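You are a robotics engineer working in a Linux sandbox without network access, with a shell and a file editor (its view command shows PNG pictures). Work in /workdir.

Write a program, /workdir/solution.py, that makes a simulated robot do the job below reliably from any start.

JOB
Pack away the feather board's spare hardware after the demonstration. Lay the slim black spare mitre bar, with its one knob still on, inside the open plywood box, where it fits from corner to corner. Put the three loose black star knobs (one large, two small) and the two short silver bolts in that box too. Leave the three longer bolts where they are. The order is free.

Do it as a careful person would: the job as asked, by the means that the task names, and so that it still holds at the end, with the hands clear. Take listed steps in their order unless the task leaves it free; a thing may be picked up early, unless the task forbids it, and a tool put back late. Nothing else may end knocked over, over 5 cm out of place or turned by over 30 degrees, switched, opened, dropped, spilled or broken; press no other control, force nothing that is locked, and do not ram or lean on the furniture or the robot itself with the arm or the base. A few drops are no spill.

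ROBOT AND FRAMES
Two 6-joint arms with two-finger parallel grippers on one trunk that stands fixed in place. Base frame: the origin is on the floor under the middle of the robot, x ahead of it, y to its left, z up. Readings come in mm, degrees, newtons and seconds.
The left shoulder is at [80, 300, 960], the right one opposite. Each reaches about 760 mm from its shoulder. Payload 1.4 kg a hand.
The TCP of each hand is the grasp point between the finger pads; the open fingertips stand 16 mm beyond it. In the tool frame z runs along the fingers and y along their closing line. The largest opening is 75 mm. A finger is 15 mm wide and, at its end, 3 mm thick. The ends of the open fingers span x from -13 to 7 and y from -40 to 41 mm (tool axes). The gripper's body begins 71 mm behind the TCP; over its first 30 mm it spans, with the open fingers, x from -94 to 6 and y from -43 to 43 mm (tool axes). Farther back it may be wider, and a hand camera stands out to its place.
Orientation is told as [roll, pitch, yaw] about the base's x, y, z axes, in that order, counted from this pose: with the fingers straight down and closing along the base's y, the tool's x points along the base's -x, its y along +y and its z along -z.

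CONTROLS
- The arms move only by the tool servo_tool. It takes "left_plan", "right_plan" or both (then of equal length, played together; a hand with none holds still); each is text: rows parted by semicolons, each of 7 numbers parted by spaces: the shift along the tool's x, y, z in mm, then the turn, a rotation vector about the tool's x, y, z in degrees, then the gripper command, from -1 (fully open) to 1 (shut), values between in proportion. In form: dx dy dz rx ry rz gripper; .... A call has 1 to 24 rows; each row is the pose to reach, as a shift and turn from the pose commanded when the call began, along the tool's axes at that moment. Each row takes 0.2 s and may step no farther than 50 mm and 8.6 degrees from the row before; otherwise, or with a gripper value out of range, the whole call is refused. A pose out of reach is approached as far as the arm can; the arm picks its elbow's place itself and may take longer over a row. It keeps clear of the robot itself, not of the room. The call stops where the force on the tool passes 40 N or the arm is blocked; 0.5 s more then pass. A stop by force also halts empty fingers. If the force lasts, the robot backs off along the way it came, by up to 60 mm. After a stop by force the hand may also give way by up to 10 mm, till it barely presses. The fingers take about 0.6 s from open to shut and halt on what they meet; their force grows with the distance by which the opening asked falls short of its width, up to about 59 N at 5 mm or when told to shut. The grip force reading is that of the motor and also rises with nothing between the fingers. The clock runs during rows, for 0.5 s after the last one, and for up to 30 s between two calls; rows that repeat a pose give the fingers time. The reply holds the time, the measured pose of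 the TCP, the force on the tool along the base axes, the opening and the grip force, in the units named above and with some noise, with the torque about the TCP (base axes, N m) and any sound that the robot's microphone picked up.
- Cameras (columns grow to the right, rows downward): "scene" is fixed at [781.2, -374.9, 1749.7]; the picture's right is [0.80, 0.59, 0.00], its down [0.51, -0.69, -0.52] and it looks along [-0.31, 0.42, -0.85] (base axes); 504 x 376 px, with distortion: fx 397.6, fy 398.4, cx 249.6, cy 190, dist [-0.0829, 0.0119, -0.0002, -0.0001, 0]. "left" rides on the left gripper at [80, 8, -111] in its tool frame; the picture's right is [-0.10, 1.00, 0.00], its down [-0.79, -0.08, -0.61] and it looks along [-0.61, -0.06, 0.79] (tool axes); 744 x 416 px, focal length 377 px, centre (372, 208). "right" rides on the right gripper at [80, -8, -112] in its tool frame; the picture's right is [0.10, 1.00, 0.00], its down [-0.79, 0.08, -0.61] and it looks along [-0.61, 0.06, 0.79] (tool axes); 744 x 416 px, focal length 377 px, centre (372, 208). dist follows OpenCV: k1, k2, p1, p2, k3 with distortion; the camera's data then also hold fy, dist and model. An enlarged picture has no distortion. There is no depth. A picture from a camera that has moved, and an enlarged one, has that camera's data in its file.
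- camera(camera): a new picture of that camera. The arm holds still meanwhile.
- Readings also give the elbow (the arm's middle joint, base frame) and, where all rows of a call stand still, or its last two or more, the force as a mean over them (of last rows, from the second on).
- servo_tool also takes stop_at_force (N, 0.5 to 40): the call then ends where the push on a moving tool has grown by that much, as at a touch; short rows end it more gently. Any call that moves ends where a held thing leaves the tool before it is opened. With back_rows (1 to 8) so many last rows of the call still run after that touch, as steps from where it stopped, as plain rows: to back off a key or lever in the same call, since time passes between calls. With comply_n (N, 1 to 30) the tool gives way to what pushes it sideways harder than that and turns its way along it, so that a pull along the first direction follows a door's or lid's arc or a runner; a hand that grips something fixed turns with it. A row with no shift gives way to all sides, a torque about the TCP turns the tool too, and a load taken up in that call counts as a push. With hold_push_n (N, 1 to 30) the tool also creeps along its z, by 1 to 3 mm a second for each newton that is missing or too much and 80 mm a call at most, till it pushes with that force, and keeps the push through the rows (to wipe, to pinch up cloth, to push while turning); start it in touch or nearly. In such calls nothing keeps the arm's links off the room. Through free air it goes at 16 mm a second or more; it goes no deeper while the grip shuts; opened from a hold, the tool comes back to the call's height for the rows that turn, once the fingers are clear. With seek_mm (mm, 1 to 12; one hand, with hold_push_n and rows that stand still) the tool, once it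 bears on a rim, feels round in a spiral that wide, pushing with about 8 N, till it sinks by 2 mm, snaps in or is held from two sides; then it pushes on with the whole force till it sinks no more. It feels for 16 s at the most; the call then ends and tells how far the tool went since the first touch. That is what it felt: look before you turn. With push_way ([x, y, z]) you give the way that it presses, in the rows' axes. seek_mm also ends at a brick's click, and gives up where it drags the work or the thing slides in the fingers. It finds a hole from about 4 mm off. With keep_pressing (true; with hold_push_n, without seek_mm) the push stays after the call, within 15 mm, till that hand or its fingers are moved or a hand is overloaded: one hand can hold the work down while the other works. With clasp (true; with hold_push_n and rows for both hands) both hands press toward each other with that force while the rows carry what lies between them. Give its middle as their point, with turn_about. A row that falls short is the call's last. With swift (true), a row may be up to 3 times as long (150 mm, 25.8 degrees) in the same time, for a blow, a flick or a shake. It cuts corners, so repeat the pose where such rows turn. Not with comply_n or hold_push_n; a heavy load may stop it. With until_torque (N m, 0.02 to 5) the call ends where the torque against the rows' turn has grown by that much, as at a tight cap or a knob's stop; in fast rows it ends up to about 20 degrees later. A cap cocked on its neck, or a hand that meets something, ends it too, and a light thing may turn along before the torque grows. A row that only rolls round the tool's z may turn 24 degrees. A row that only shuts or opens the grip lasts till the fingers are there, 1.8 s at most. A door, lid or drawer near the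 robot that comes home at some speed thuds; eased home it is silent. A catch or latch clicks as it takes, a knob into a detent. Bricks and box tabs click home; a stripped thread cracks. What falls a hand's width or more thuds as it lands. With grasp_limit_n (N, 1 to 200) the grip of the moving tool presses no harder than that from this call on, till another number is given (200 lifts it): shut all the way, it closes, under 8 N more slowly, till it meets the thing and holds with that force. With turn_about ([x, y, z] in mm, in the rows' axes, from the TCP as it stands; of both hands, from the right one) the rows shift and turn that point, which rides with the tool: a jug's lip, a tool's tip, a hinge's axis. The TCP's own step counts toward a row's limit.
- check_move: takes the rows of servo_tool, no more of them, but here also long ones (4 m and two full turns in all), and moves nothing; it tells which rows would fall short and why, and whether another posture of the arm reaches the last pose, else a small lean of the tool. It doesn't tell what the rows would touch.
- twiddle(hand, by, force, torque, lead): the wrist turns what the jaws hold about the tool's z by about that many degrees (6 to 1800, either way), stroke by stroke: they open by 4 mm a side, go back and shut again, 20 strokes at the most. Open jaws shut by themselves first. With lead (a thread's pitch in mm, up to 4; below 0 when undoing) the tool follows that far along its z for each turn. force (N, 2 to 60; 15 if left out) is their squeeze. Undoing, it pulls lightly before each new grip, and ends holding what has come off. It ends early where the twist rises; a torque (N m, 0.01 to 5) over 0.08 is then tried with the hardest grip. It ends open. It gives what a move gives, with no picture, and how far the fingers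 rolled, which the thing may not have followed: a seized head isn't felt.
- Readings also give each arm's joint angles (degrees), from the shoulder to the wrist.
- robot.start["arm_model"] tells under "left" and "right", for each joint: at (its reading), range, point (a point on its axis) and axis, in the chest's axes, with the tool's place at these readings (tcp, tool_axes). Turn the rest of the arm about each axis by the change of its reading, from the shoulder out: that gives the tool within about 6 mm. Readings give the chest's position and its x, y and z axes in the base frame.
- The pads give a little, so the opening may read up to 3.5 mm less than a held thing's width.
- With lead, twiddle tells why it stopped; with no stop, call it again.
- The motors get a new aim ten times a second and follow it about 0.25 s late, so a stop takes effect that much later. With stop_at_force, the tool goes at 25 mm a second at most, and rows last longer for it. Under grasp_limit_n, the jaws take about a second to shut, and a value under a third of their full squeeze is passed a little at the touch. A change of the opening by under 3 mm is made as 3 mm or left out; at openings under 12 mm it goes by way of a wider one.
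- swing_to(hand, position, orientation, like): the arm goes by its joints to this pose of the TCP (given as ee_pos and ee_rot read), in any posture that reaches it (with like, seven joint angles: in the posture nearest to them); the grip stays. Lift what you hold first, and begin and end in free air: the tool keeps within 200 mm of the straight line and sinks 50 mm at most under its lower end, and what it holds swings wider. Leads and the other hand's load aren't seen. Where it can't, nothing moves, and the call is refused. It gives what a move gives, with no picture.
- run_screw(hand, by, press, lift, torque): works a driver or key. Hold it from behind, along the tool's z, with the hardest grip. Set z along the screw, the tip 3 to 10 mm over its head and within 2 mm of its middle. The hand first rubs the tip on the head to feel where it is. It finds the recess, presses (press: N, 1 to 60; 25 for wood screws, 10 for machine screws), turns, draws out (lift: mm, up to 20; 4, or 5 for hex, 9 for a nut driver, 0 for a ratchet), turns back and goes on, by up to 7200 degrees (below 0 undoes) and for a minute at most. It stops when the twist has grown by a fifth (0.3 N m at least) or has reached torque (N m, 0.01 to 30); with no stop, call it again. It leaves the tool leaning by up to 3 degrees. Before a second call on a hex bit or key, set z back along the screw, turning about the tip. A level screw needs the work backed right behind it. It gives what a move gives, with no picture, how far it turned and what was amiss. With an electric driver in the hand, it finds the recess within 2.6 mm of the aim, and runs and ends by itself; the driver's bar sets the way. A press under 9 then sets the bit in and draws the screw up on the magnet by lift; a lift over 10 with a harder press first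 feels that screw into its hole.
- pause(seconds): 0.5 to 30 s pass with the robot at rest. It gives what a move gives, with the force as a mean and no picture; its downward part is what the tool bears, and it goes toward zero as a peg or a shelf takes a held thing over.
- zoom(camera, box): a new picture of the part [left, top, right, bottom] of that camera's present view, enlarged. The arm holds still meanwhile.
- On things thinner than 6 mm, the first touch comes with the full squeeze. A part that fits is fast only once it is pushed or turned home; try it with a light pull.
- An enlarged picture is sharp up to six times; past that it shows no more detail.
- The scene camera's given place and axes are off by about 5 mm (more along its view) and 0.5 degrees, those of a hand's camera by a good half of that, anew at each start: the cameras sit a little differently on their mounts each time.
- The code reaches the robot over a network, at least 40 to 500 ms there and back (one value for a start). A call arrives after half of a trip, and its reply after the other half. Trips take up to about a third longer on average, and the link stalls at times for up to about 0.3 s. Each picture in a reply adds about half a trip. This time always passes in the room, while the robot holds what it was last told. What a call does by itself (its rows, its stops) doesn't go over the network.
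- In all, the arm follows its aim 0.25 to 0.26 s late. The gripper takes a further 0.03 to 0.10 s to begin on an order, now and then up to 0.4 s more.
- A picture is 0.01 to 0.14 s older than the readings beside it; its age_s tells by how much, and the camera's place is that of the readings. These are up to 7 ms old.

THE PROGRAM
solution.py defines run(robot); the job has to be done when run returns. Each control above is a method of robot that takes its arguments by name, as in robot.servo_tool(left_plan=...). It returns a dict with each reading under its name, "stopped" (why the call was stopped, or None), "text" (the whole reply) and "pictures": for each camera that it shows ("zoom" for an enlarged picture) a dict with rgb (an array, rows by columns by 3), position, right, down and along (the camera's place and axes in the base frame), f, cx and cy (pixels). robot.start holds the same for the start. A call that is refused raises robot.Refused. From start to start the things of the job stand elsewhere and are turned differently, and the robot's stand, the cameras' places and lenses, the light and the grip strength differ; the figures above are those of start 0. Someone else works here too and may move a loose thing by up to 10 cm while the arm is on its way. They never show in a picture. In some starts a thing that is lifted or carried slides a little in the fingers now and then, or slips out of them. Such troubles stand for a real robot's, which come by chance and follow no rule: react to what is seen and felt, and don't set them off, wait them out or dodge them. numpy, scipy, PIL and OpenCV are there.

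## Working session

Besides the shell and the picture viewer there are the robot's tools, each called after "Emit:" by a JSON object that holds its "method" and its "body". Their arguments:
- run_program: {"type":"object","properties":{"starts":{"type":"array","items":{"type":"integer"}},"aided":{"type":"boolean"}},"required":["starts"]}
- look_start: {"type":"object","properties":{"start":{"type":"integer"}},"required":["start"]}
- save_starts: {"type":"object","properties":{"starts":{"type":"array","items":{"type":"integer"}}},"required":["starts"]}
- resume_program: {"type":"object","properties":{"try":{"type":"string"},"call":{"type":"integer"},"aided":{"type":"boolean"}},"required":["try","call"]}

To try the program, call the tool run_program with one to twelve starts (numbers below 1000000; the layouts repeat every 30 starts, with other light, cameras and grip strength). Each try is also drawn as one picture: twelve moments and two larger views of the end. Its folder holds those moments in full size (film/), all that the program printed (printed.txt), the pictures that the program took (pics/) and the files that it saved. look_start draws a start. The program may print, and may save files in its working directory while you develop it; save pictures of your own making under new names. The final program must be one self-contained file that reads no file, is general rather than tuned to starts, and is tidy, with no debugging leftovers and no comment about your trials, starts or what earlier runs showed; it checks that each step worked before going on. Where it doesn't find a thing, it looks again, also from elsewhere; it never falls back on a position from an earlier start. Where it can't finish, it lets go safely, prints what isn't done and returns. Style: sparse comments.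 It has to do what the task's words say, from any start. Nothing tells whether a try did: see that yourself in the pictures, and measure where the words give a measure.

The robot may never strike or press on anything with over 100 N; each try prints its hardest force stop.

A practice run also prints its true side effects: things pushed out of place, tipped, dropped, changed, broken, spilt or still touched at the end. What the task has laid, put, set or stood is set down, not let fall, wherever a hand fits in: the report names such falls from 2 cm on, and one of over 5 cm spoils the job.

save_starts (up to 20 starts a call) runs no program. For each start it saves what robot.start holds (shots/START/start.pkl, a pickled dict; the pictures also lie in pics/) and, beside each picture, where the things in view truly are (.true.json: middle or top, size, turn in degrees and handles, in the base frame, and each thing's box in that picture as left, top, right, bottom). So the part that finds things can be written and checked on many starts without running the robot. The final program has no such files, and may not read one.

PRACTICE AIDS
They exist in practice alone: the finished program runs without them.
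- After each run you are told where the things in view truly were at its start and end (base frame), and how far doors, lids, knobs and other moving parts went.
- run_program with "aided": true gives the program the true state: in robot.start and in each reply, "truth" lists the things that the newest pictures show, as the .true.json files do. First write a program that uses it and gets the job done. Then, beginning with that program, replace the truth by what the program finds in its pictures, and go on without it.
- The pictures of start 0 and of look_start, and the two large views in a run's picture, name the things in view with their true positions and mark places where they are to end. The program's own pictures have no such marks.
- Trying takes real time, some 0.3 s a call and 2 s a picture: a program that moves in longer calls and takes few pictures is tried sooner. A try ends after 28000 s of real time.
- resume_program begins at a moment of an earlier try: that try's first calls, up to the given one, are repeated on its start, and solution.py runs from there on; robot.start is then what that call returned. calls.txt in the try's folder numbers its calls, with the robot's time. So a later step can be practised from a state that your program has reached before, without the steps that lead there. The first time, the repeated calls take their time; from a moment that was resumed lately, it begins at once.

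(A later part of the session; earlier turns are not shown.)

```bash
cd /workdir && wc -l src/*.py dev/*.py && cat build.py && cat src/a_geometry.py
```

```text
  263 src/a_geometry.py
  211 src/b_view.py
  202 src/bb_find.py
  190 src/c_arm.py
  203 src/d_plan.py
  455 src/e_job.py
   11 dev/conv.py
   25 dev/main.py
   15 dev/rec.py
   20 dev/tiles.py
 1595 total
import glob, sys
src = ''.join(open(f).read() for f in sorted(glob.glob('/workdir/src/*.py')))
open('/workdir/tmp/lib.py', 'w').write(src)
if len(sys.argv) > 1:
    extra = ''.join(open(f'/workdir/dev/{n}.py').read() for n in sys.argv[1:] if n != 'final')
    open('/workdir/solution.py', 'w').write(src + extra)
"""Pack the spare mitre bar, three star knobs and two short bolts into the plywood box.

Lengths are in mm, angles in degrees, poses are 4x4 matrices in the base frame.
"""
import copy
from collections import Counter, namedtuple

import cv2
import numpy as np
from scipy.ndimage import map_coordinates
from scipy.optimize import least_squares
from scipy.spatial.transform import Rotation

TABLE_Z, PANEL_Z, FLOOR_Z, RIM_Z = 870.0, 890.0, 875.0, 933.0
BOARD_Z, HOVER_Z = 1022.0, 980.0
PANEL_HALF = (203.0, 123.0)
BOX_OUTER, BOX_INNER = (105.0, 87.5), (100.0, 82.5)
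BAR_BALANCE = 16.0
RANDOM = np.random.default_rng(0)


# ---------------------------------------------------------------- geometry

def frame(position=(0, 0, 0), rotation=None):
    position = np.asarray(position, float)
    rotation = np.eye(3) if rotation is None else rotation
    pose = np.zeros(np.broadcast_shapes(position.shape[:-1], rotation.shape[:-2]) + (4, 4))
    pose[..., :3, :3], pose[..., :3, 3], pose[..., 3, 3] = rotation, position, 1
    return pose


def turn(axes, *angles):
    angles = np.stack(np.broadcast_arrays(*angles), -1)
    spin = Rotation.from_euler(axes, angles.reshape(-1, len(axes)), degrees=True)
    return spin.as_matrix().reshape(angles.shape[:-1] + (3, 3))


def flat(x, y, z, yaw):
    return frame(np.stack(np.broadcast_arrays(x, y, z), -1), turn('z', yaw))


def carry(pose, points):
    return points @ np.swapaxes(pose[..., :3, :3], -1, -2) + pose[..., None, :3, 3]


def inverse(pose):
    return np.linalg.inv(pose)


def shifted(pose, by):
    pose = pose.copy()
    pose[..., :3, 3] += by
    return pose


def nudged(pose, step, pivot):
    """The pose after a shift step[:3] and a turn step[3:] about the pivot."""
    spin = Rotation.from_rotvec(step[..., 3:], degrees=True).as_matrix()
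    return frame(pivot + step[..., :3] - spin @ pivot, spin) @ pose


def difference(a, b):
    spin = Rotation.from_matrix(a[..., :3, :3] @ np.swapaxes(b[..., :3, :3], -1, -2))
    return np.concatenate([a[..., :3, 3] - b[..., :3, 3], spin.as_rotvec(degrees=True)], -1)


def yaw_of(pose):
    return np.degrees(np.arctan2(pose[..., 1, 0], pose[..., 0, 0]))


def tilt_of(pose):
    return np.degrees(np.arccos(np.clip(pose[..., 2, 2], -1, 1)))


def levelled(pose, z):
    return flat(pose[0, 3], pose[1, 3], z, yaw_of(pose))


def apart(a, b):
    return np.hypot(*(a[:2, 3] - b[:2, 3]))


def wrap(angle, period):
    return (angle + period / 2) % period - period / 2


def unit(v):
    return v / np.maximum(np.linalg.norm(v, axis=-1, keepdims=True), 1e-9)


def grid(*axes):
    return [a.ravel().astype(float) for a in np.meshgrid(*axes, indexing='ij')]


def rectangle(x0, x1, y0, y1, step=None):
    """Counter-clockwise outline, with a point about every step."""
    corners = np.array([[x0, y0], [x1, y0], [x1, y1], [x0, y1]], float)
    if step is None:
        return corners
    return np.vstack([np.linspace(a, b, int(np.ceil(np.linalg.norm(b - a) / step)), endpoint=False)
                      for a, b in zip(corners, np.roll(corners, -1, 0))])


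def centred(half, step=None):
    return rectangle(-half[0], half[0], -half[1], half[1], step)


def circle(radius, x=0.0, y=0.0, count=16):
    angle = np.linspace(0, 2 * np.pi, count, endpoint=False)
    return np.c_[x + radius * np.cos(angle), y + radius * np.sin(angle)]


def at_height(outline, z):
    return np.c_[outline, np.full(len(outline), z)]


def prism(outline, *heights):
    return np.vstack([at_height(outline, z) for z in heights])


# ---------------------------------------------------------------- shapes

def walls(inner, outer, low):
    return [(-outer[0], outer[0], inner[1], outer[1], 0, low, 0), (-outer[0], outer[0], -outer[1], -inner[1], 0, low, 0),
            (inner[0], outer[0], -outer[1], outer[1], 0, low, 0), (-outer[0], -inner[0], -outer[1], outer[1], 0, low, 0)]


# Upright solids: a rectangle x0, x1, y0, y1, grown by a radius, between two heights.
SHAPES = {
    'bar': [(-107.5, 107.5, -9.5, 9.5, 0, 0, 9.5), (88, 88, 0, 0, 27, 15, 41), (88, 88, 0, 0, 4, 41, 56)],
    'large knob': [(0, 0, 0, 0, 10, 0, 14), (0, 0, 0, 0, 26.5, 14, 30)],
    'small knob': [(0, 0, 0, 0, 9, 0, 12), (-9, 9, -9, 9, 9, 12, 27)],
    'short bolt': [(-17, 12, -4, 4, 0, 0, 9), (12, 17, -6.5, 6.5, 0, 0, 12)],
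    'long bolt': [(-30, 25, -4, 4, 0, 0, 9), (25, 30, -6.5, 6.5, 0, 0, 12)],
    'box': walls(BOX_INNER, BOX_OUTER, TABLE_Z - RIM_Z),
    'panel': [(-PANEL_HALF[0], PANEL_HALF[0], -PANEL_HALF[1], PANEL_HALF[1], 0, TABLE_Z - PANEL_Z, 0)],
    'tall board': [(-20, 272, -23, 19, 0, -152, -24), (34, 258, -54, -23, 0, -152, -36), (16, 34, -42, -23, 0, -152, -36),
                   (0, 0, 0, 0, 27, -24, 1), (200, 200, 0, 0, 27, -24, 1), (52, 172, -16, 16, 0, -24, 52),
                   (85, 230, 19, 32, 0, -152, -62)],
}


def outline(solid, step=None):
    x0, x1, y0, y1, radius = solid[:5]
    if not radius:
        return rectangle(x0, x1, y0, y1, step)
    ring = circle(radius, count=20 if step is None else max(8, int(6.3 * radius / step)))
    return ring + np.where(ring > 0, (x1, y1), (x0, y0))


class Body:
    def __init__(self, kind, pose, solids=None):
        self.kind, self.pose, self.solids = kind, pose, solids or SHAPES[kind]
        self.height = max(solid[6] for solid in self.solids)

    @property
    def place(self):
        return self.pose[:3, 3]

    def cloud(self, step=7):
        return np.vstack([prism(outline(solid, step), *solid[5:]) for solid in self.solids])

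    def blocks(self):
        return [carry(self.pose, prism(outline(solid), *solid[5:])) for solid in self.solids]

    def gap(self, clouds, far=30.0):
        """Least distance from each cloud of points, below zero where they overlap."""
        points, gaps = clouds.reshape(-1, 3), np.full(len(clouds), far)
        for block, (x0, x1, y0, y1, radius, _, top) in zip(self.blocks(), self.solids):
            near = np.flatnonzero(points[:, 2] < block[:, 2].max() + far)
            near = near[((points[near, :2] > block[:, :2].min(0) - far)
                         & (points[near, :2] < block[:, :2].max(0) + far)).all(1)]
            x, y, z = carry(inverse(self.pose), points[near]).T
            dx, dy = np.maximum(x0 - x, x - x1), np.maximum(y0 - y, y - y1)
            beside = corner_distance(dx, dy) - radius
            np.minimum.at(gaps, near // clouds.shape[1], corner_distance(beside, z - top))
        return gaps


def corner_distance(a, b):
    return np.hypot(np.maximum(a, 0), np.maximum(b, 0)) + np.minimum(np.maximum(a, b), 0)


FINGER_Z = (-62, -52, -42, -22, -2, 16)
FINGER_FRONT = (-94, -92, -62, -40, -22, -6)
FINGER_THICK = (28, 28, 25, 17, 9, 3.5)
FINGERS_DOWN = np.diag([-1.0, 1.0, -1.0])
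WIDEST = 75.0


def attitude(heading, lean, sway=0.0):
    """Fingers leaning toward the heading and swayed to its left, closing across it."""
    return turn('ZXY', heading, sway, -np.asarray(lean)) @ FINGERS_DOWN


def finger_slice(z, opening, side, step=None):
    front, thick = np.interp(z, FINGER_Z, FINGER_FRONT), np.interp(z, FINGER_Z, FINGER_THICK)
    return at_height(rectangle(front, 6, opening / 2, opening / 2 + thick, step) * [1, side], z)


def hand_blocks(opening):
    """Convex parts of the gripper that its own camera sees, in the tool frame."""
    parts = [np.vstack([finger_slice(a, opening, side), finger_slice(b, opening, side)])
             for side in (1, -1) for a, b in zip(FINGER_Z, FINGER_Z[1:])]
    half = max(46, opening / 2 + 28)
    return parts + [prism(rectangle(-94, 8, -half, half), -60, -86)]


def hand_cloud(step):
    """Points on the shut hand in the tool frame, and the way each moves as it opens."""
    finger = np.vstack([finger_slice(z, 0, 1, 1.6 * step) for z in np.arange(16, -63, -step)])
    rigid = np.vstack([prism(rectangle(-94, 8, -46, 46, 2 * step), -62, -86),
                       prism(circle(30, -44, count=10), -110, -135, -160, -190),
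                       prism(rectangle(75, 99, -20, 20, 12), -108, -132),
                       prism(rectangle(0, 75, -12, 12, 15), -114)])
    sides = np.r_[np.ones(len(finger)), -np.ones(len(finger)), np.zeros(len(rigid))]
    return np.vstack([finger, finger * [1, -1, 1], rigid]), np.outer(sides, [0, 0.5, 0])


WRIST_MOTOR = prism(circle(31, y=-168, count=10), -75, -110, -146)[:, [2, 0, 1]]


# ---------------------------------------------------------------- kinematics

class Chain:
    def __init__(self, model, chest):
        self.joints = [i for i, axis in enumerate(model['axis']) if any(axis)]
        self.rest = np.array(model['at'], float)[self.joints]
        self.limits = np.array(model['range'], float)[self.joints]
        self.points = np.array(model['point'], float)[self.joints] + chest
        self.axes = unit(np.array(model['axis'], float)[self.joints])
        self.tool = frame(np.add(model['tcp'], chest),
                          Rotation.from_matrix(np.array(model['tool_axes']).T).as_matrix())

    def links(self, q):
        """Each link's displacement from the rest posture, for postures q (n by 6)."""
        out, pose = [], np.eye(4)
        for axis, point, angle in zip(self.axes, self.points, np.radians(q - self.rest).T):
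            spin = Rotation.from_rotvec(angle[:, None] * axis).as_matrix()
            pose = pose @ frame(point - spin @ point, spin)
            out.append(pose)
        return np.stack(out, 1)

    def pose(self, q):
        return (self.links(np.atleast_2d(q))[:, -1] @ self.tool).reshape(np.shape(q)[:-1] + (4, 4))

    def solve(self, goals, seed, rounds=14):
        q = np.array(np.broadcast_to(seed, (len(goals), 6)))
        weight = np.array([1, 1, 1, 2.5, 2.5, 2.5])
        for _ in range(rounds):
            links = self.links(q)
            pose = links[:, -1] @ self.tool
            error = difference(goals, pose) * weight
            axes = np.einsum('njab,jb->nja', links[..., :3, :3], self.axes)
            pivots = np.einsum('njab,jb->nja', links[..., :3, :3], self.points) + links[..., :3, 3]
            levers = np.radians(np.cross(axes, pose[:, None, :3, 3] - pivots))
            slope = np.concatenate([levers, axes], -1) * weight
            step = np.linalg.solve(slope @ np.swapaxes(slope, 1, 2) + 0.01 * np.eye(6),
                                   slope @ error[..., None])[..., 0]
            q += step * np.minimum(1, 25 / (np.abs(step).max(1, keepdims=True) + 1e-9))
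        return q, np.linalg.norm(error, axis=1) < 0.5
```

```bash
cd /workdir && cat src/b_view.py src/bb_find.py
```

```text
# ---------------------------------------------------------------- pictures

def camera_pose(picture):
    axes = np.array([picture['right'], picture['down'], picture['along']], float).T
    return frame(picture['position'], Rotation.from_matrix(axes).as_matrix())


def square(size):
    return np.ones((size, size), np.uint8)


def warmth(rgb):
    return (rgb[..., 0] - rgb[..., 2]) / (rgb[..., 0] + 25)


def lightness(rgb):
    return np.log(rgb.mean(-1) + 12)


class View:
    """A picture with its camera; `free` marks the pixels that show the room."""

    def __init__(self, picture, correction=np.eye(4)):
        self.rgb = np.array(picture['rgb'], np.float32)
        self.pose = correction @ camera_pose(picture)
        self.focal = np.array([picture['f'], picture.get('fy', picture['f'])])
        self.centre = np.array([picture['cx'], picture['cy']])
        self.lens = picture.get('dist')
        self.size = np.array(self.rgb.shape[1::-1])
        self.free = np.ones(self.rgb.shape[:2], np.uint8)

    def project(self, points):
        local = (points - self.pose[:3, 3]) @ self.pose[:3, :3]
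        xy = np.clip(local[..., :2] / np.maximum(local[..., 2:], 5), -20, 20)
        if self.lens is not None:
            r2 = np.minimum((xy ** 2).sum(-1, keepdims=True), 1.5)
            xy = xy * (1 + r2 * (self.lens[0] + r2 * (self.lens[1] + r2 * self.lens[4])))
        return xy * self.focal + self.centre - 0.5

    def lookup(self, image, pixels):
        column, row = np.moveaxis(np.rint(pixels).astype(int), -1, 0)
        inside = (column >= 0) & (row >= 0) & (column < self.size[0]) & (row < self.size[1])
        return image[row * inside, column * inside] * inside

    def sees(self, points):
        return self.lookup(self.free, self.project(points)) > 0

    def grain(self, point):
        """Size of a pixel at the point."""
        return np.linalg.norm(point - self.pose[:3, 3]) / self.focal[0]

    def shadow(self, blocks):
        """Mask of the pixels covered by convex blocks."""
        mask = np.zeros_like(self.free)
        for block in blocks:
            if ((block - self.pose[:3, 3]) @ self.pose[:3, 2]).max() > 5:
                hull = cv2.convexHull(np.rint(16 * self.project(block)).astype(np.int32))
                cv2.fillConvexPoly(mask, hull, 1, shift=4)
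        return mask

    def without(self, blocks, margin=2):
        view = copy.copy(self)
        view.free = self.free * (1 - cv2.dilate(self.shadow(blocks), square(2 * margin + 1)))
        return view

    def smooth(self, sigma):
        return cv2.GaussianBlur(self.rgb, (0, 0), sigma)


class Plan:
    """The top view of a level plane, put together from views; later ones lie on top."""

    def __init__(self, views, z, area, step):
        self.z, self.step = z, step
        x, y = np.meshgrid(np.arange(area[0], area[1], step), np.arange(area[2], area[3], step))
        self.points = np.stack([x, y, np.full_like(x, z)], -1)
        self.rgb = np.zeros(x.shape + (3,), np.float32)
        self.free, self.covered = np.zeros((2,) + x.shape, bool)
        for view in views:
            pixels = view.project(self.points).astype(np.float32)
            blur = 0.4 * step / view.grain(self.points[len(x) // 2, x.shape[1] // 2])
            part = cv2.remap(view.smooth(max(blur, 0.3)), pixels, None, cv2.INTER_LINEAR,
                             borderMode=cv2.BORDER_REPLICATE)
            free, covered = view.lookup(view.free, pixels) > 0, view.lookup(np.ones_like(view.free), pixels) > 0
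            use = free | covered & ~self.free | ~self.covered
            self.rgb[use] = part[use]
            self.free |= free
            self.covered |= covered

    def blurred(self, image, sigma):
        return cv2.GaussianBlur(image, (0, 0), sigma / self.step)

    def stencil(self, outlines, yaw=0.0):
        """Averaging kernel for what lies within an odd number of the outlines."""
        half = int(max(np.linalg.norm(o, axis=1).max() for o in outlines) / self.step) + 2
        kernel = np.zeros((8 * half + 4,) * 2, np.float32)
        cv2.fillPoly(kernel, [np.rint(4 * (o @ turn('z', yaw)[:2, :2].T / self.step + half) + 1.5).astype(np.int32)
                              for o in outlines], 1)
        kernel = cv2.resize(kernel, (2 * half + 1,) * 2, interpolation=cv2.INTER_AREA)
        return kernel / kernel.sum()

    def mean(self, image, outlines, yaw=0.0):
        return cv2.filter2D(image.astype(np.float32), -1, self.stencil(outlines, yaw), borderType=cv2.BORDER_CONSTANT)

    def seen_mean(self, image, outlines, yaw=0.0):
        """The mean over the visible part, and that part's share."""
        share = self.mean(self.free, outlines, yaw)
        return self.mean(image * self.free, outlines, yaw) / np.maximum(share, 0.02), share

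    def sample(self, image, points):
        column, row = np.moveaxis((points[..., :2] - self.points[0, 0, :2]) / self.step, -1, 0)
        return map_coordinates(image.astype(np.float32), [row, column], order=1)

    def peaks(self, score, yaws, spacing, least, count=8):
        """The best places as (value, pose), where score(yaw) is a map."""
        best, angles, found = np.full(self.free.shape, -np.inf), np.zeros(self.free.shape), []
        for yaw in yaws:
            values = score(yaw)
            angles[values > best] = yaw
            best = np.maximum(best, values)
        while len(found) < count and best.max() > least:
            at = np.unravel_index(best.argmax(), best.shape)
            found.append((float(best[at]), flat(*self.points[at], angles[at])))
            best[np.linalg.norm(self.points - self.points[at], axis=-1) < spacing] = -np.inf
        return found


def sides(half, count):
    """Points on a rectangle's sides, with the sides' directions and outward normals."""
    t = np.linspace(-0.94, 0.94, count)[:, None]
    points, along, outward = [], [], []
    for x, y in ((1, 0), (0, 1), (-1, 0), (0, -1)):
        points.append((np.array([x, y]) + t * [-y, x]) * half)
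        along.append(np.tile([-y, x, 0.0], (count, 1)))
        outward.append(np.tile([x, y, 0.0], (count, 1)))
    return at_height(np.vstack(points), 0.0), np.vstack(along), np.vstack(outward)


def rectangle_edges(*rectangles):
    """Edges of rectangles (half sizes, 1 if brighter outside or else -1)."""
    parts = [(*sides(half, 36), sign) for half, sign in rectangles]
    points, along, bright = (np.vstack(part) for part in zip(*[(p, a, sign * o) for p, a, o, sign in parts]))

    def edges(view, pose):
        pixels, ahead, aside = (view.project(carry(pose, points + step)) for step in (0, along, bright))
        normals = unit((ahead - pixels)[:, ::-1] * [1, -1])
        return points, normals * np.sign(((aside - pixels) * normals).sum(1))[:, None]

    return edges


def silhouette_edges(solids):
    """Edges of a dark body's outline."""
    points = np.vstack([prism(outline(solid, 2), *np.linspace(*solid[5:], 7 if solid[4] else 2)) for solid in solids])

    def edges(view, pose):
        mask = cv2.GaussianBlur(view.shadow(Body('', pose, solids).blocks()).astype(np.float32), (0, 0), 1.5)
        pixels = view.project(carry(pose, points))
        cover, down, right = (map_coordinates(image, pixels.T[::-1], order=1) for image in (mask, *np.gradient(mask)))
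        rim = np.flatnonzero((cover > 0.2) & (cover < 0.72))
        rim = rim[np.unique(pixels[rim] // 2, axis=0, return_index=True)[1]]
        return points[rim], -unit(np.c_[right, down][rim])

    return edges


def find_edges(view, image, pixels, normals, reach):
    """Search along the normals for the nearest strong step up in the image."""
    offsets = np.arange(-reach - 1, reach + 1.01, 0.25)
    line = pixels[:, None] + offsets[:, None] * normals[:, None]
    profile = map_coordinates(image, [line[..., 1], line[..., 0]], order=1, mode='nearest')
    step, offsets = profile[:, 8:] - profile[:, :-8], offsets[4:-4]
    best = (step * np.exp(-0.5 * (offsets / reach) ** 2)).argmax(1)
    seen = view.lookup(view.free, line).all(1)
    return pixels + offsets[best, None] * normals, seen, seen & (step[np.arange(len(best)), best] > 9)


Fit = namedtuple('Fit', 'pose share count')


def fit_edges(sights, edges, pose, spread, pivot, reaches):
    """Fit a pose to edges in sights, which are pairs of a view and a grey image.

    The spread of the shift and of the turn about the pivot is given along the pose's own axes.
    Returns the pose with the share and number of the visible edge points that agree.
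    """
    step, pivot, spread = np.zeros(6), carry(inverse(pose), pivot[None])[0], np.array(spread, float)

    def moved(step):
        return pose @ nudged(np.eye(4), step, pivot)

    def misfit(step):
        return np.concatenate([((view.project(carry(moved(step), points)) - found) * normals).sum(1)
                               for view, points, found, normals in matches])

    def cost(step):
        error = misfit(step) / max(0.7, reach / 5)
        return np.r_[np.sign(error) * np.sqrt(np.log1p(error ** 2)), 1.5 * step / spread]

    for reach in reaches:
        matches, visible = [], 0
        for view, image in sights:
            points, normals = edges(view, moved(step))
            found, seen, good = find_edges(view, image, view.project(carry(moved(step), points)), normals, reach)
            matches.append((view, points[good], found[good], normals[good]))
            visible += seen.sum()
        step = least_squares(cost, step, x_scale=spread, max_nfev=15).x
    agree = int((np.abs(misfit(step)) < 0.47 * reaches[-1]).sum())
    return Fit(moved(step), agree / max(visible, 1), agree)


# ---------------------------------------------------------------- finding things

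RIM_EDGES = rectangle_edges((BOX_INNER, 1), (BOX_OUTER, -1))
BAR_SOLIDS = (SHAPES['bar'][:1] + [(88, 88, 0, 0, 10, 15, 27), (88, 88, 0, 0, 21.3, 26.5, 40.5)]
              + [(88 + x, 88 + x, y, y, 9.3, 26.5, 40.5) for x, y in circle(17.4, count=5)])


def around(place, reach):
    return place[0] - reach, place[0] + reach, place[1] - reach, place[1] + reach


def search_box(views, area):
    """Likely poses of the rim: a pale ring with plywood inside."""
    plan = Plan(views, RIM_Z, area, 2.0)
    ridge = np.minimum(cv2.morphologyEx(np.log(plan.rgb[..., 2] + 12), cv2.MORPH_TOPHAT, square(9)), 0.5) * plan.free
    wood = np.clip(warmth(plan.rgb), 0, 0.35) * plan.free

    def score(yaw):
        return (plan.mean(ridge, [centred(BOX_OUTER), centred(BOX_INNER)], yaw)
                + plan.mean(wood, [centred(np.subtract(BOX_INNER, 5))], yaw))

    return [pose for _, pose in plan.peaks(score, np.arange(0, 180, 2.0), 40, 0.15, 2)]


def align_box(view, box, spread, pivot):
    """Coarse fit of the rim in a view whose camera pose is uncertain."""
    rgb = view.smooth(0.8)
    width = int(np.clip(20 / view.grain(box[:3, 3]), 9, 45))
    ridge = cv2.morphologyEx(np.log(rgb[..., 2] + 12), cv2.MORPH_TOPHAT, square(width))
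    by_wood = cv2.dilate(cv2.erode((warmth(rgb) > 0.3).astype(np.uint8), square(3)), square(width))
    pale = (ridge > 0.3) & (by_wood > 0) & (rgb[..., 0] > 120) & (rgb[..., 0] >= rgb[..., 2])
    distance = cv2.distanceTransform((~pale).astype(np.uint8), cv2.DIST_L2, 3)
    points = sides(np.add(BOX_INNER, BOX_OUTER) / 2, 14)[0]
    steps = np.zeros((1, 6))
    for scale, cap in ((1, 40), (0.4, 25), (0.2, 14), (0.1, 8), (0.05, 5), (0.025, 4)):
        steps = steps[np.arange(6000) % len(steps)] + scale * np.array(spread) * RANDOM.normal(size=(6000, 6))
        pixels = view.project(carry(nudged(box, steps, pivot), points))
        miss = np.where(view.lookup(view.free, pixels) > 0, np.minimum(view.lookup(distance, pixels) / cap, 1), 0.55)
        steps = steps[np.argsort(miss.mean(1) + 0.004 * ((steps / spread) ** 2).sum(1))[:60]]
    return nudged(box, steps[0], pivot)


def fit_box(view, box, spread, pivot):
    return fit_edges([(view, view.smooth(0.7)[..., 1:].mean(-1))], RIM_EDGES, box, spread, pivot, (6, 4, 3))


def find_panel(view, area):
    plan = Plan([view], PANEL_Z, area, 4.0)
    red = np.clip(plan.rgb[..., 0] - plan.rgb[..., 2], 0, 40)

    def score(yaw):
        inside, share = plan.seen_mean(red, [centred(PANEL_HALF)], yaw)
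        outside = plan.seen_mean(red, [centred(PANEL_HALF), centred(np.add(PANEL_HALF, 24))], yaw)[0]
        return (inside - outside) * np.minimum(share / 0.4, 1)

    for _, pose in plan.peaks(score, np.arange(-90, 90, 2.0), 50, 5, 1):
        rgb = view.smooth(0.9)
        fit = fit_edges([(view, rgb[..., 0] - rgb[..., 2])], rectangle_edges((PANEL_HALF, -1)), pose,
                        (15, 15, 0.1, 0.01, 0.01, 3), pose[:3, 3], (5, 3))
        return Body('panel', levelled(fit.pose, PANEL_Z))


def brass_map(plan):
    """How much each place looks like a knob's brass insert in its black head."""
    light = lightness(plan.rgb)
    centre = plan.mean(light, [circle(4.2)])
    ring = plan.stencil([circle(13), circle(8)])
    brightest = cv2.dilate(plan.blurred(light, 1.6), (ring > ring.max() / 2).astype(np.uint8))
    contrast = np.minimum(centre - plan.mean(light, [circle(12), circle(6.5)]), centre - brightest + 0.45)
    colour = plan.blurred(plan.rgb, 1.5)
    golden = (warmth(colour) > 0.15) & (colour[..., 1] > 0.68 * colour[..., 0]) | (colour[..., 1] > 0.9 * plan.rgb.max())
    return contrast * golden * plan.free


def find_board(views, area):
    """The tall feather board: a black body with two knobs on top."""
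    wide, plan = views[0], Plan(views, BOARD_Z, area, 1.0)
    light, brass, rated = lightness(wide.rgb), brass_map(plan), []
    brass_near = cv2.dilate(brass, square(5))
    for _, spot in plan.peaks(lambda _: brass, [0], 20, 0.45, 12):
        for yaw, along in zip(*grid(np.arange(-12, 13, 1.5), (0, -200))):
            board = Body('tall board', flat(*spot[:3, 3], yaw) @ frame((along, 0, 0)))
            inside = wide.shadow(board.blocks())
            if inside.sum() > 1000:
                beside = cv2.dilate(inside, square(9)) - inside
                knobs = plan.sample(brass_near, carry(board.pose, np.array([[0.0, 0, 0], [200, 0, 0]])))
                rated.append((light[beside > 0].mean() - light[inside > 0].mean() - light[inside > 0].std()
                              + 0.2 * knobs.clip(0, 0.8).sum() - 0.012 * abs(yaw) + 0.0001 * along, board))
    if rated:
        return max(rated, key=lambda pair: pair[0])[1]


def knob_edges(kind):
    """Pairs of points just within and without a knob's outline and the holes in its lobes."""
    count, mean, swell, ring, first = (5, 24, 2.6, 17, 0) if kind == 'large knob' else (4, 19.2, -2.3, 13.3, 45)
    radius = mean + swell * np.cos(count * np.linspace(0, 2 * np.pi, 60, endpoint=False))
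    holes = circle(ring, count=count) @ turn('z', first)[:2, :2].T
    return [at_height(np.vstack([circle(radius + out, count=60)] + [circle(4.6 + out, *at, 10) for at in holes]), 0)
            for out in (-1.2, 1.2)]


def find_knobs(views, z, area):
    plan = Plan(views, z + 28.5, area, 0.8)
    brass, light, found = brass_map(plan), lightness(plan.rgb), []
    for value, spot in plan.peaks(lambda _: brass, [0], 30, 0.55):
        poses, rated = flat(*spot[:2, 3], z, np.arange(0, 90, 2.0)), []
        for kind in ('large knob', 'small knob'):
            within, without = (plan.sample(light, carry(poses, points)) for points in knob_edges(kind))
            step = without - within
            match = np.minimum(np.abs(step), 0.3).mean(1) + 0.5 * np.clip(step, -0.3, 0.3).mean(1)
            rated.append((match.max(), Body(kind, poses[match.argmax()])))
        found.append((value, max(rated, key=lambda pair: pair[0])[1]))
    return found


def fit_bar(view, pose, spread):
    """Fit the bar's outline; it may turn about the place where it is gripped."""
    pivot, knob = carry(pose, np.array([[BAR_BALANCE, 0, 5], [88, 0, 33]]))
    reaches = np.clip(np.array([9, 5, 2.5, 1.4]) / view.grain(knob), 3, 48)
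    return fit_edges([(view, 60 * lightness(view.smooth(0.8)))], silhouette_edges(BAR_SOLIDS), pose, spread, pivot, reaches)


def find_bars(views, z, area):
    plan = Plan(views, z + 8, area, 2.0)
    light = lightness(plan.rgb)

    def score(yaw):
        bar, share = plan.seen_mean(light, [rectangle(-100, 100, -7, 7)], yaw)
        beside = [plan.seen_mean(light, [rectangle(-60, 60, y, y + 6)], yaw)[0] for y in (-23, 17)]
        return np.minimum(np.minimum(*beside) - bar, 1.5) * np.minimum(share / 0.5, 1)

    found = []
    for _, line in plan.peaks(score, np.arange(0, 180, 2.0), 90, 0.25, 4):
        poses = [levelled(line, z) @ flat(along, 0, 0, yaw) for along, yaw in zip(*grid(np.arange(-60, 61, 5), (0, 180)))]
        view = max(views, key=lambda view: view.sees(carry(line, at_height(rectangle(-110, 110, -9, 9, 9), 0))).sum())
        pose = max(poses, key=lambda pose: darkness(view, Body('bar', pose, BAR_SOLIDS)))
        fit = fit_bar(view, pose, (10, 5, 0.1, 0.01, 0.01, 3))
        if fit.count > 50 and fit.share > 0.75:
            found.append((fit.share, Body('bar', levelled(fit.pose, z))))
    return found


def darkness(view, body):
    """How much darker the picture is within the body's outline than around it."""
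    inside = view.shadow(body.blocks())
    beside = cv2.dilate(inside, square(2 * int(5 / view.grain(body.place)) + 3)) - inside
    inner, outer = (lightness(view.rgb[mask * view.free > 0]) for mask in (inside, beside))
    return outer.mean() - inner.mean() if min(len(inner), len(outer)) > 20 else 0.0


def bolt_score(plan, half):
    """For each yaw a map: a narrow ridge of this half length with a head, and none beyond its ends."""
    colours = np.log(plan.blurred(plan.rgb, 0.6) + 20)
    light, tint = colours.mean(-1), 2 * (colours[..., 0] - colours[..., 2])
    slopes = np.array([np.gradient(image, plan.step) for image in (light, tint)])
    steep = np.hypot(slopes[:, 0], slopes[:, 1]) + 1e-6
    edge = np.tanh(steep / 0.07) * (plan.free & (warmth(plan.rgb) < 0.3) & (plan.blurred(plan.rgb.mean(-1), 3) > 50))
    busy, hidden = plan.mean(edge.max(0), [circle(2.3)]), plan.mean(~plan.free, [circle(4)])

    def score(yaw):
        spin = turn('z', yaw)[:2, :2].astype(np.float32)

        def at(image, x, y=0):
            return np.roll(image, np.rint(spin @ [-x, -y] / plan.step).astype(int), (1, 0))

        facing = (slopes[:, 1] * spin[0, 1] + slopes[:, 0] * spin[1, 1]) / steep
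        across = edge * facing * np.square(np.square(facing))
        flanks = plan.mean(np.dstack([*across, *-across]).clip(0), [rectangle(-4, 4, -5, 5)], yaw)
        ridge = 3 * np.maximum(np.minimum(flanks[..., 0], flanks[..., 2]), np.minimum(flanks[..., 1], flanks[..., 3]))
        beyond = np.maximum(ridge, 0.6 * hidden)
        shank = [at(ridge, x) for x in np.linspace(5 - half, half - 9, int(half / 5))]
        return (0.4 * (np.min(shank, 0) + np.mean(shank, 0)) + 0.3 * np.minimum(at(busy, half - 3, 5), at(busy, half - 3, -5))
                - 0.7 * np.maximum(at(beyond, half + 7), at(beyond, -half - 7))
                - 0.08 * sum(at(busy, x, y) for x in (5 - half, -2) for y in (-8.5, 8.5)))

    return score


def find_bolts(views, z, area):
    plan, found = Plan(views, z + 4.5, np.add(area, (-30, 30, -30, 30)), 1.0), []
    within = np.pad(np.ones(np.subtract(plan.free.shape, 60), np.float32), 30)
    for kind, half, bonus in (('short bolt', 17, 0), ('long bolt', 29, 0.25)):
        score = bolt_score(plan, half)
        for _, rough in plan.peaks(lambda yaw: score(yaw) * within, np.arange(0, 360, 12.0), 12, 0.35, 5):
            near = Plan(views, z + 4.5, around(rough[:3, 3], half + 22), 0.6)
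            finer, close = bolt_score(near, half), np.linalg.norm(near.points - rough[:3, 3], axis=-1) < 7
            yaws = yaw_of(rough) + np.add(*grid(np.arange(-9, 10, 3), (0, 180)))
            for value, pose in near.peaks(lambda yaw: finer(yaw) * close, yaws, 14, 0.4, 1):
                found.append((value + bonus, Body(kind, levelled(pose, z))))
    return distinct(found)


def distinct(found):
    """Rated bodies, best first, without those that lie on better ones."""
    kept = []
    for value, body in sorted(found, key=lambda pair: -pair[0]):
        core = carry(body.pose, np.array([[x, 0, 4.0] for x in (-8, 0, 8)]))
        if all(other.gap(core[None])[0] > 2 for _, other in kept):
            kept.append((value, body))
    return kept
```

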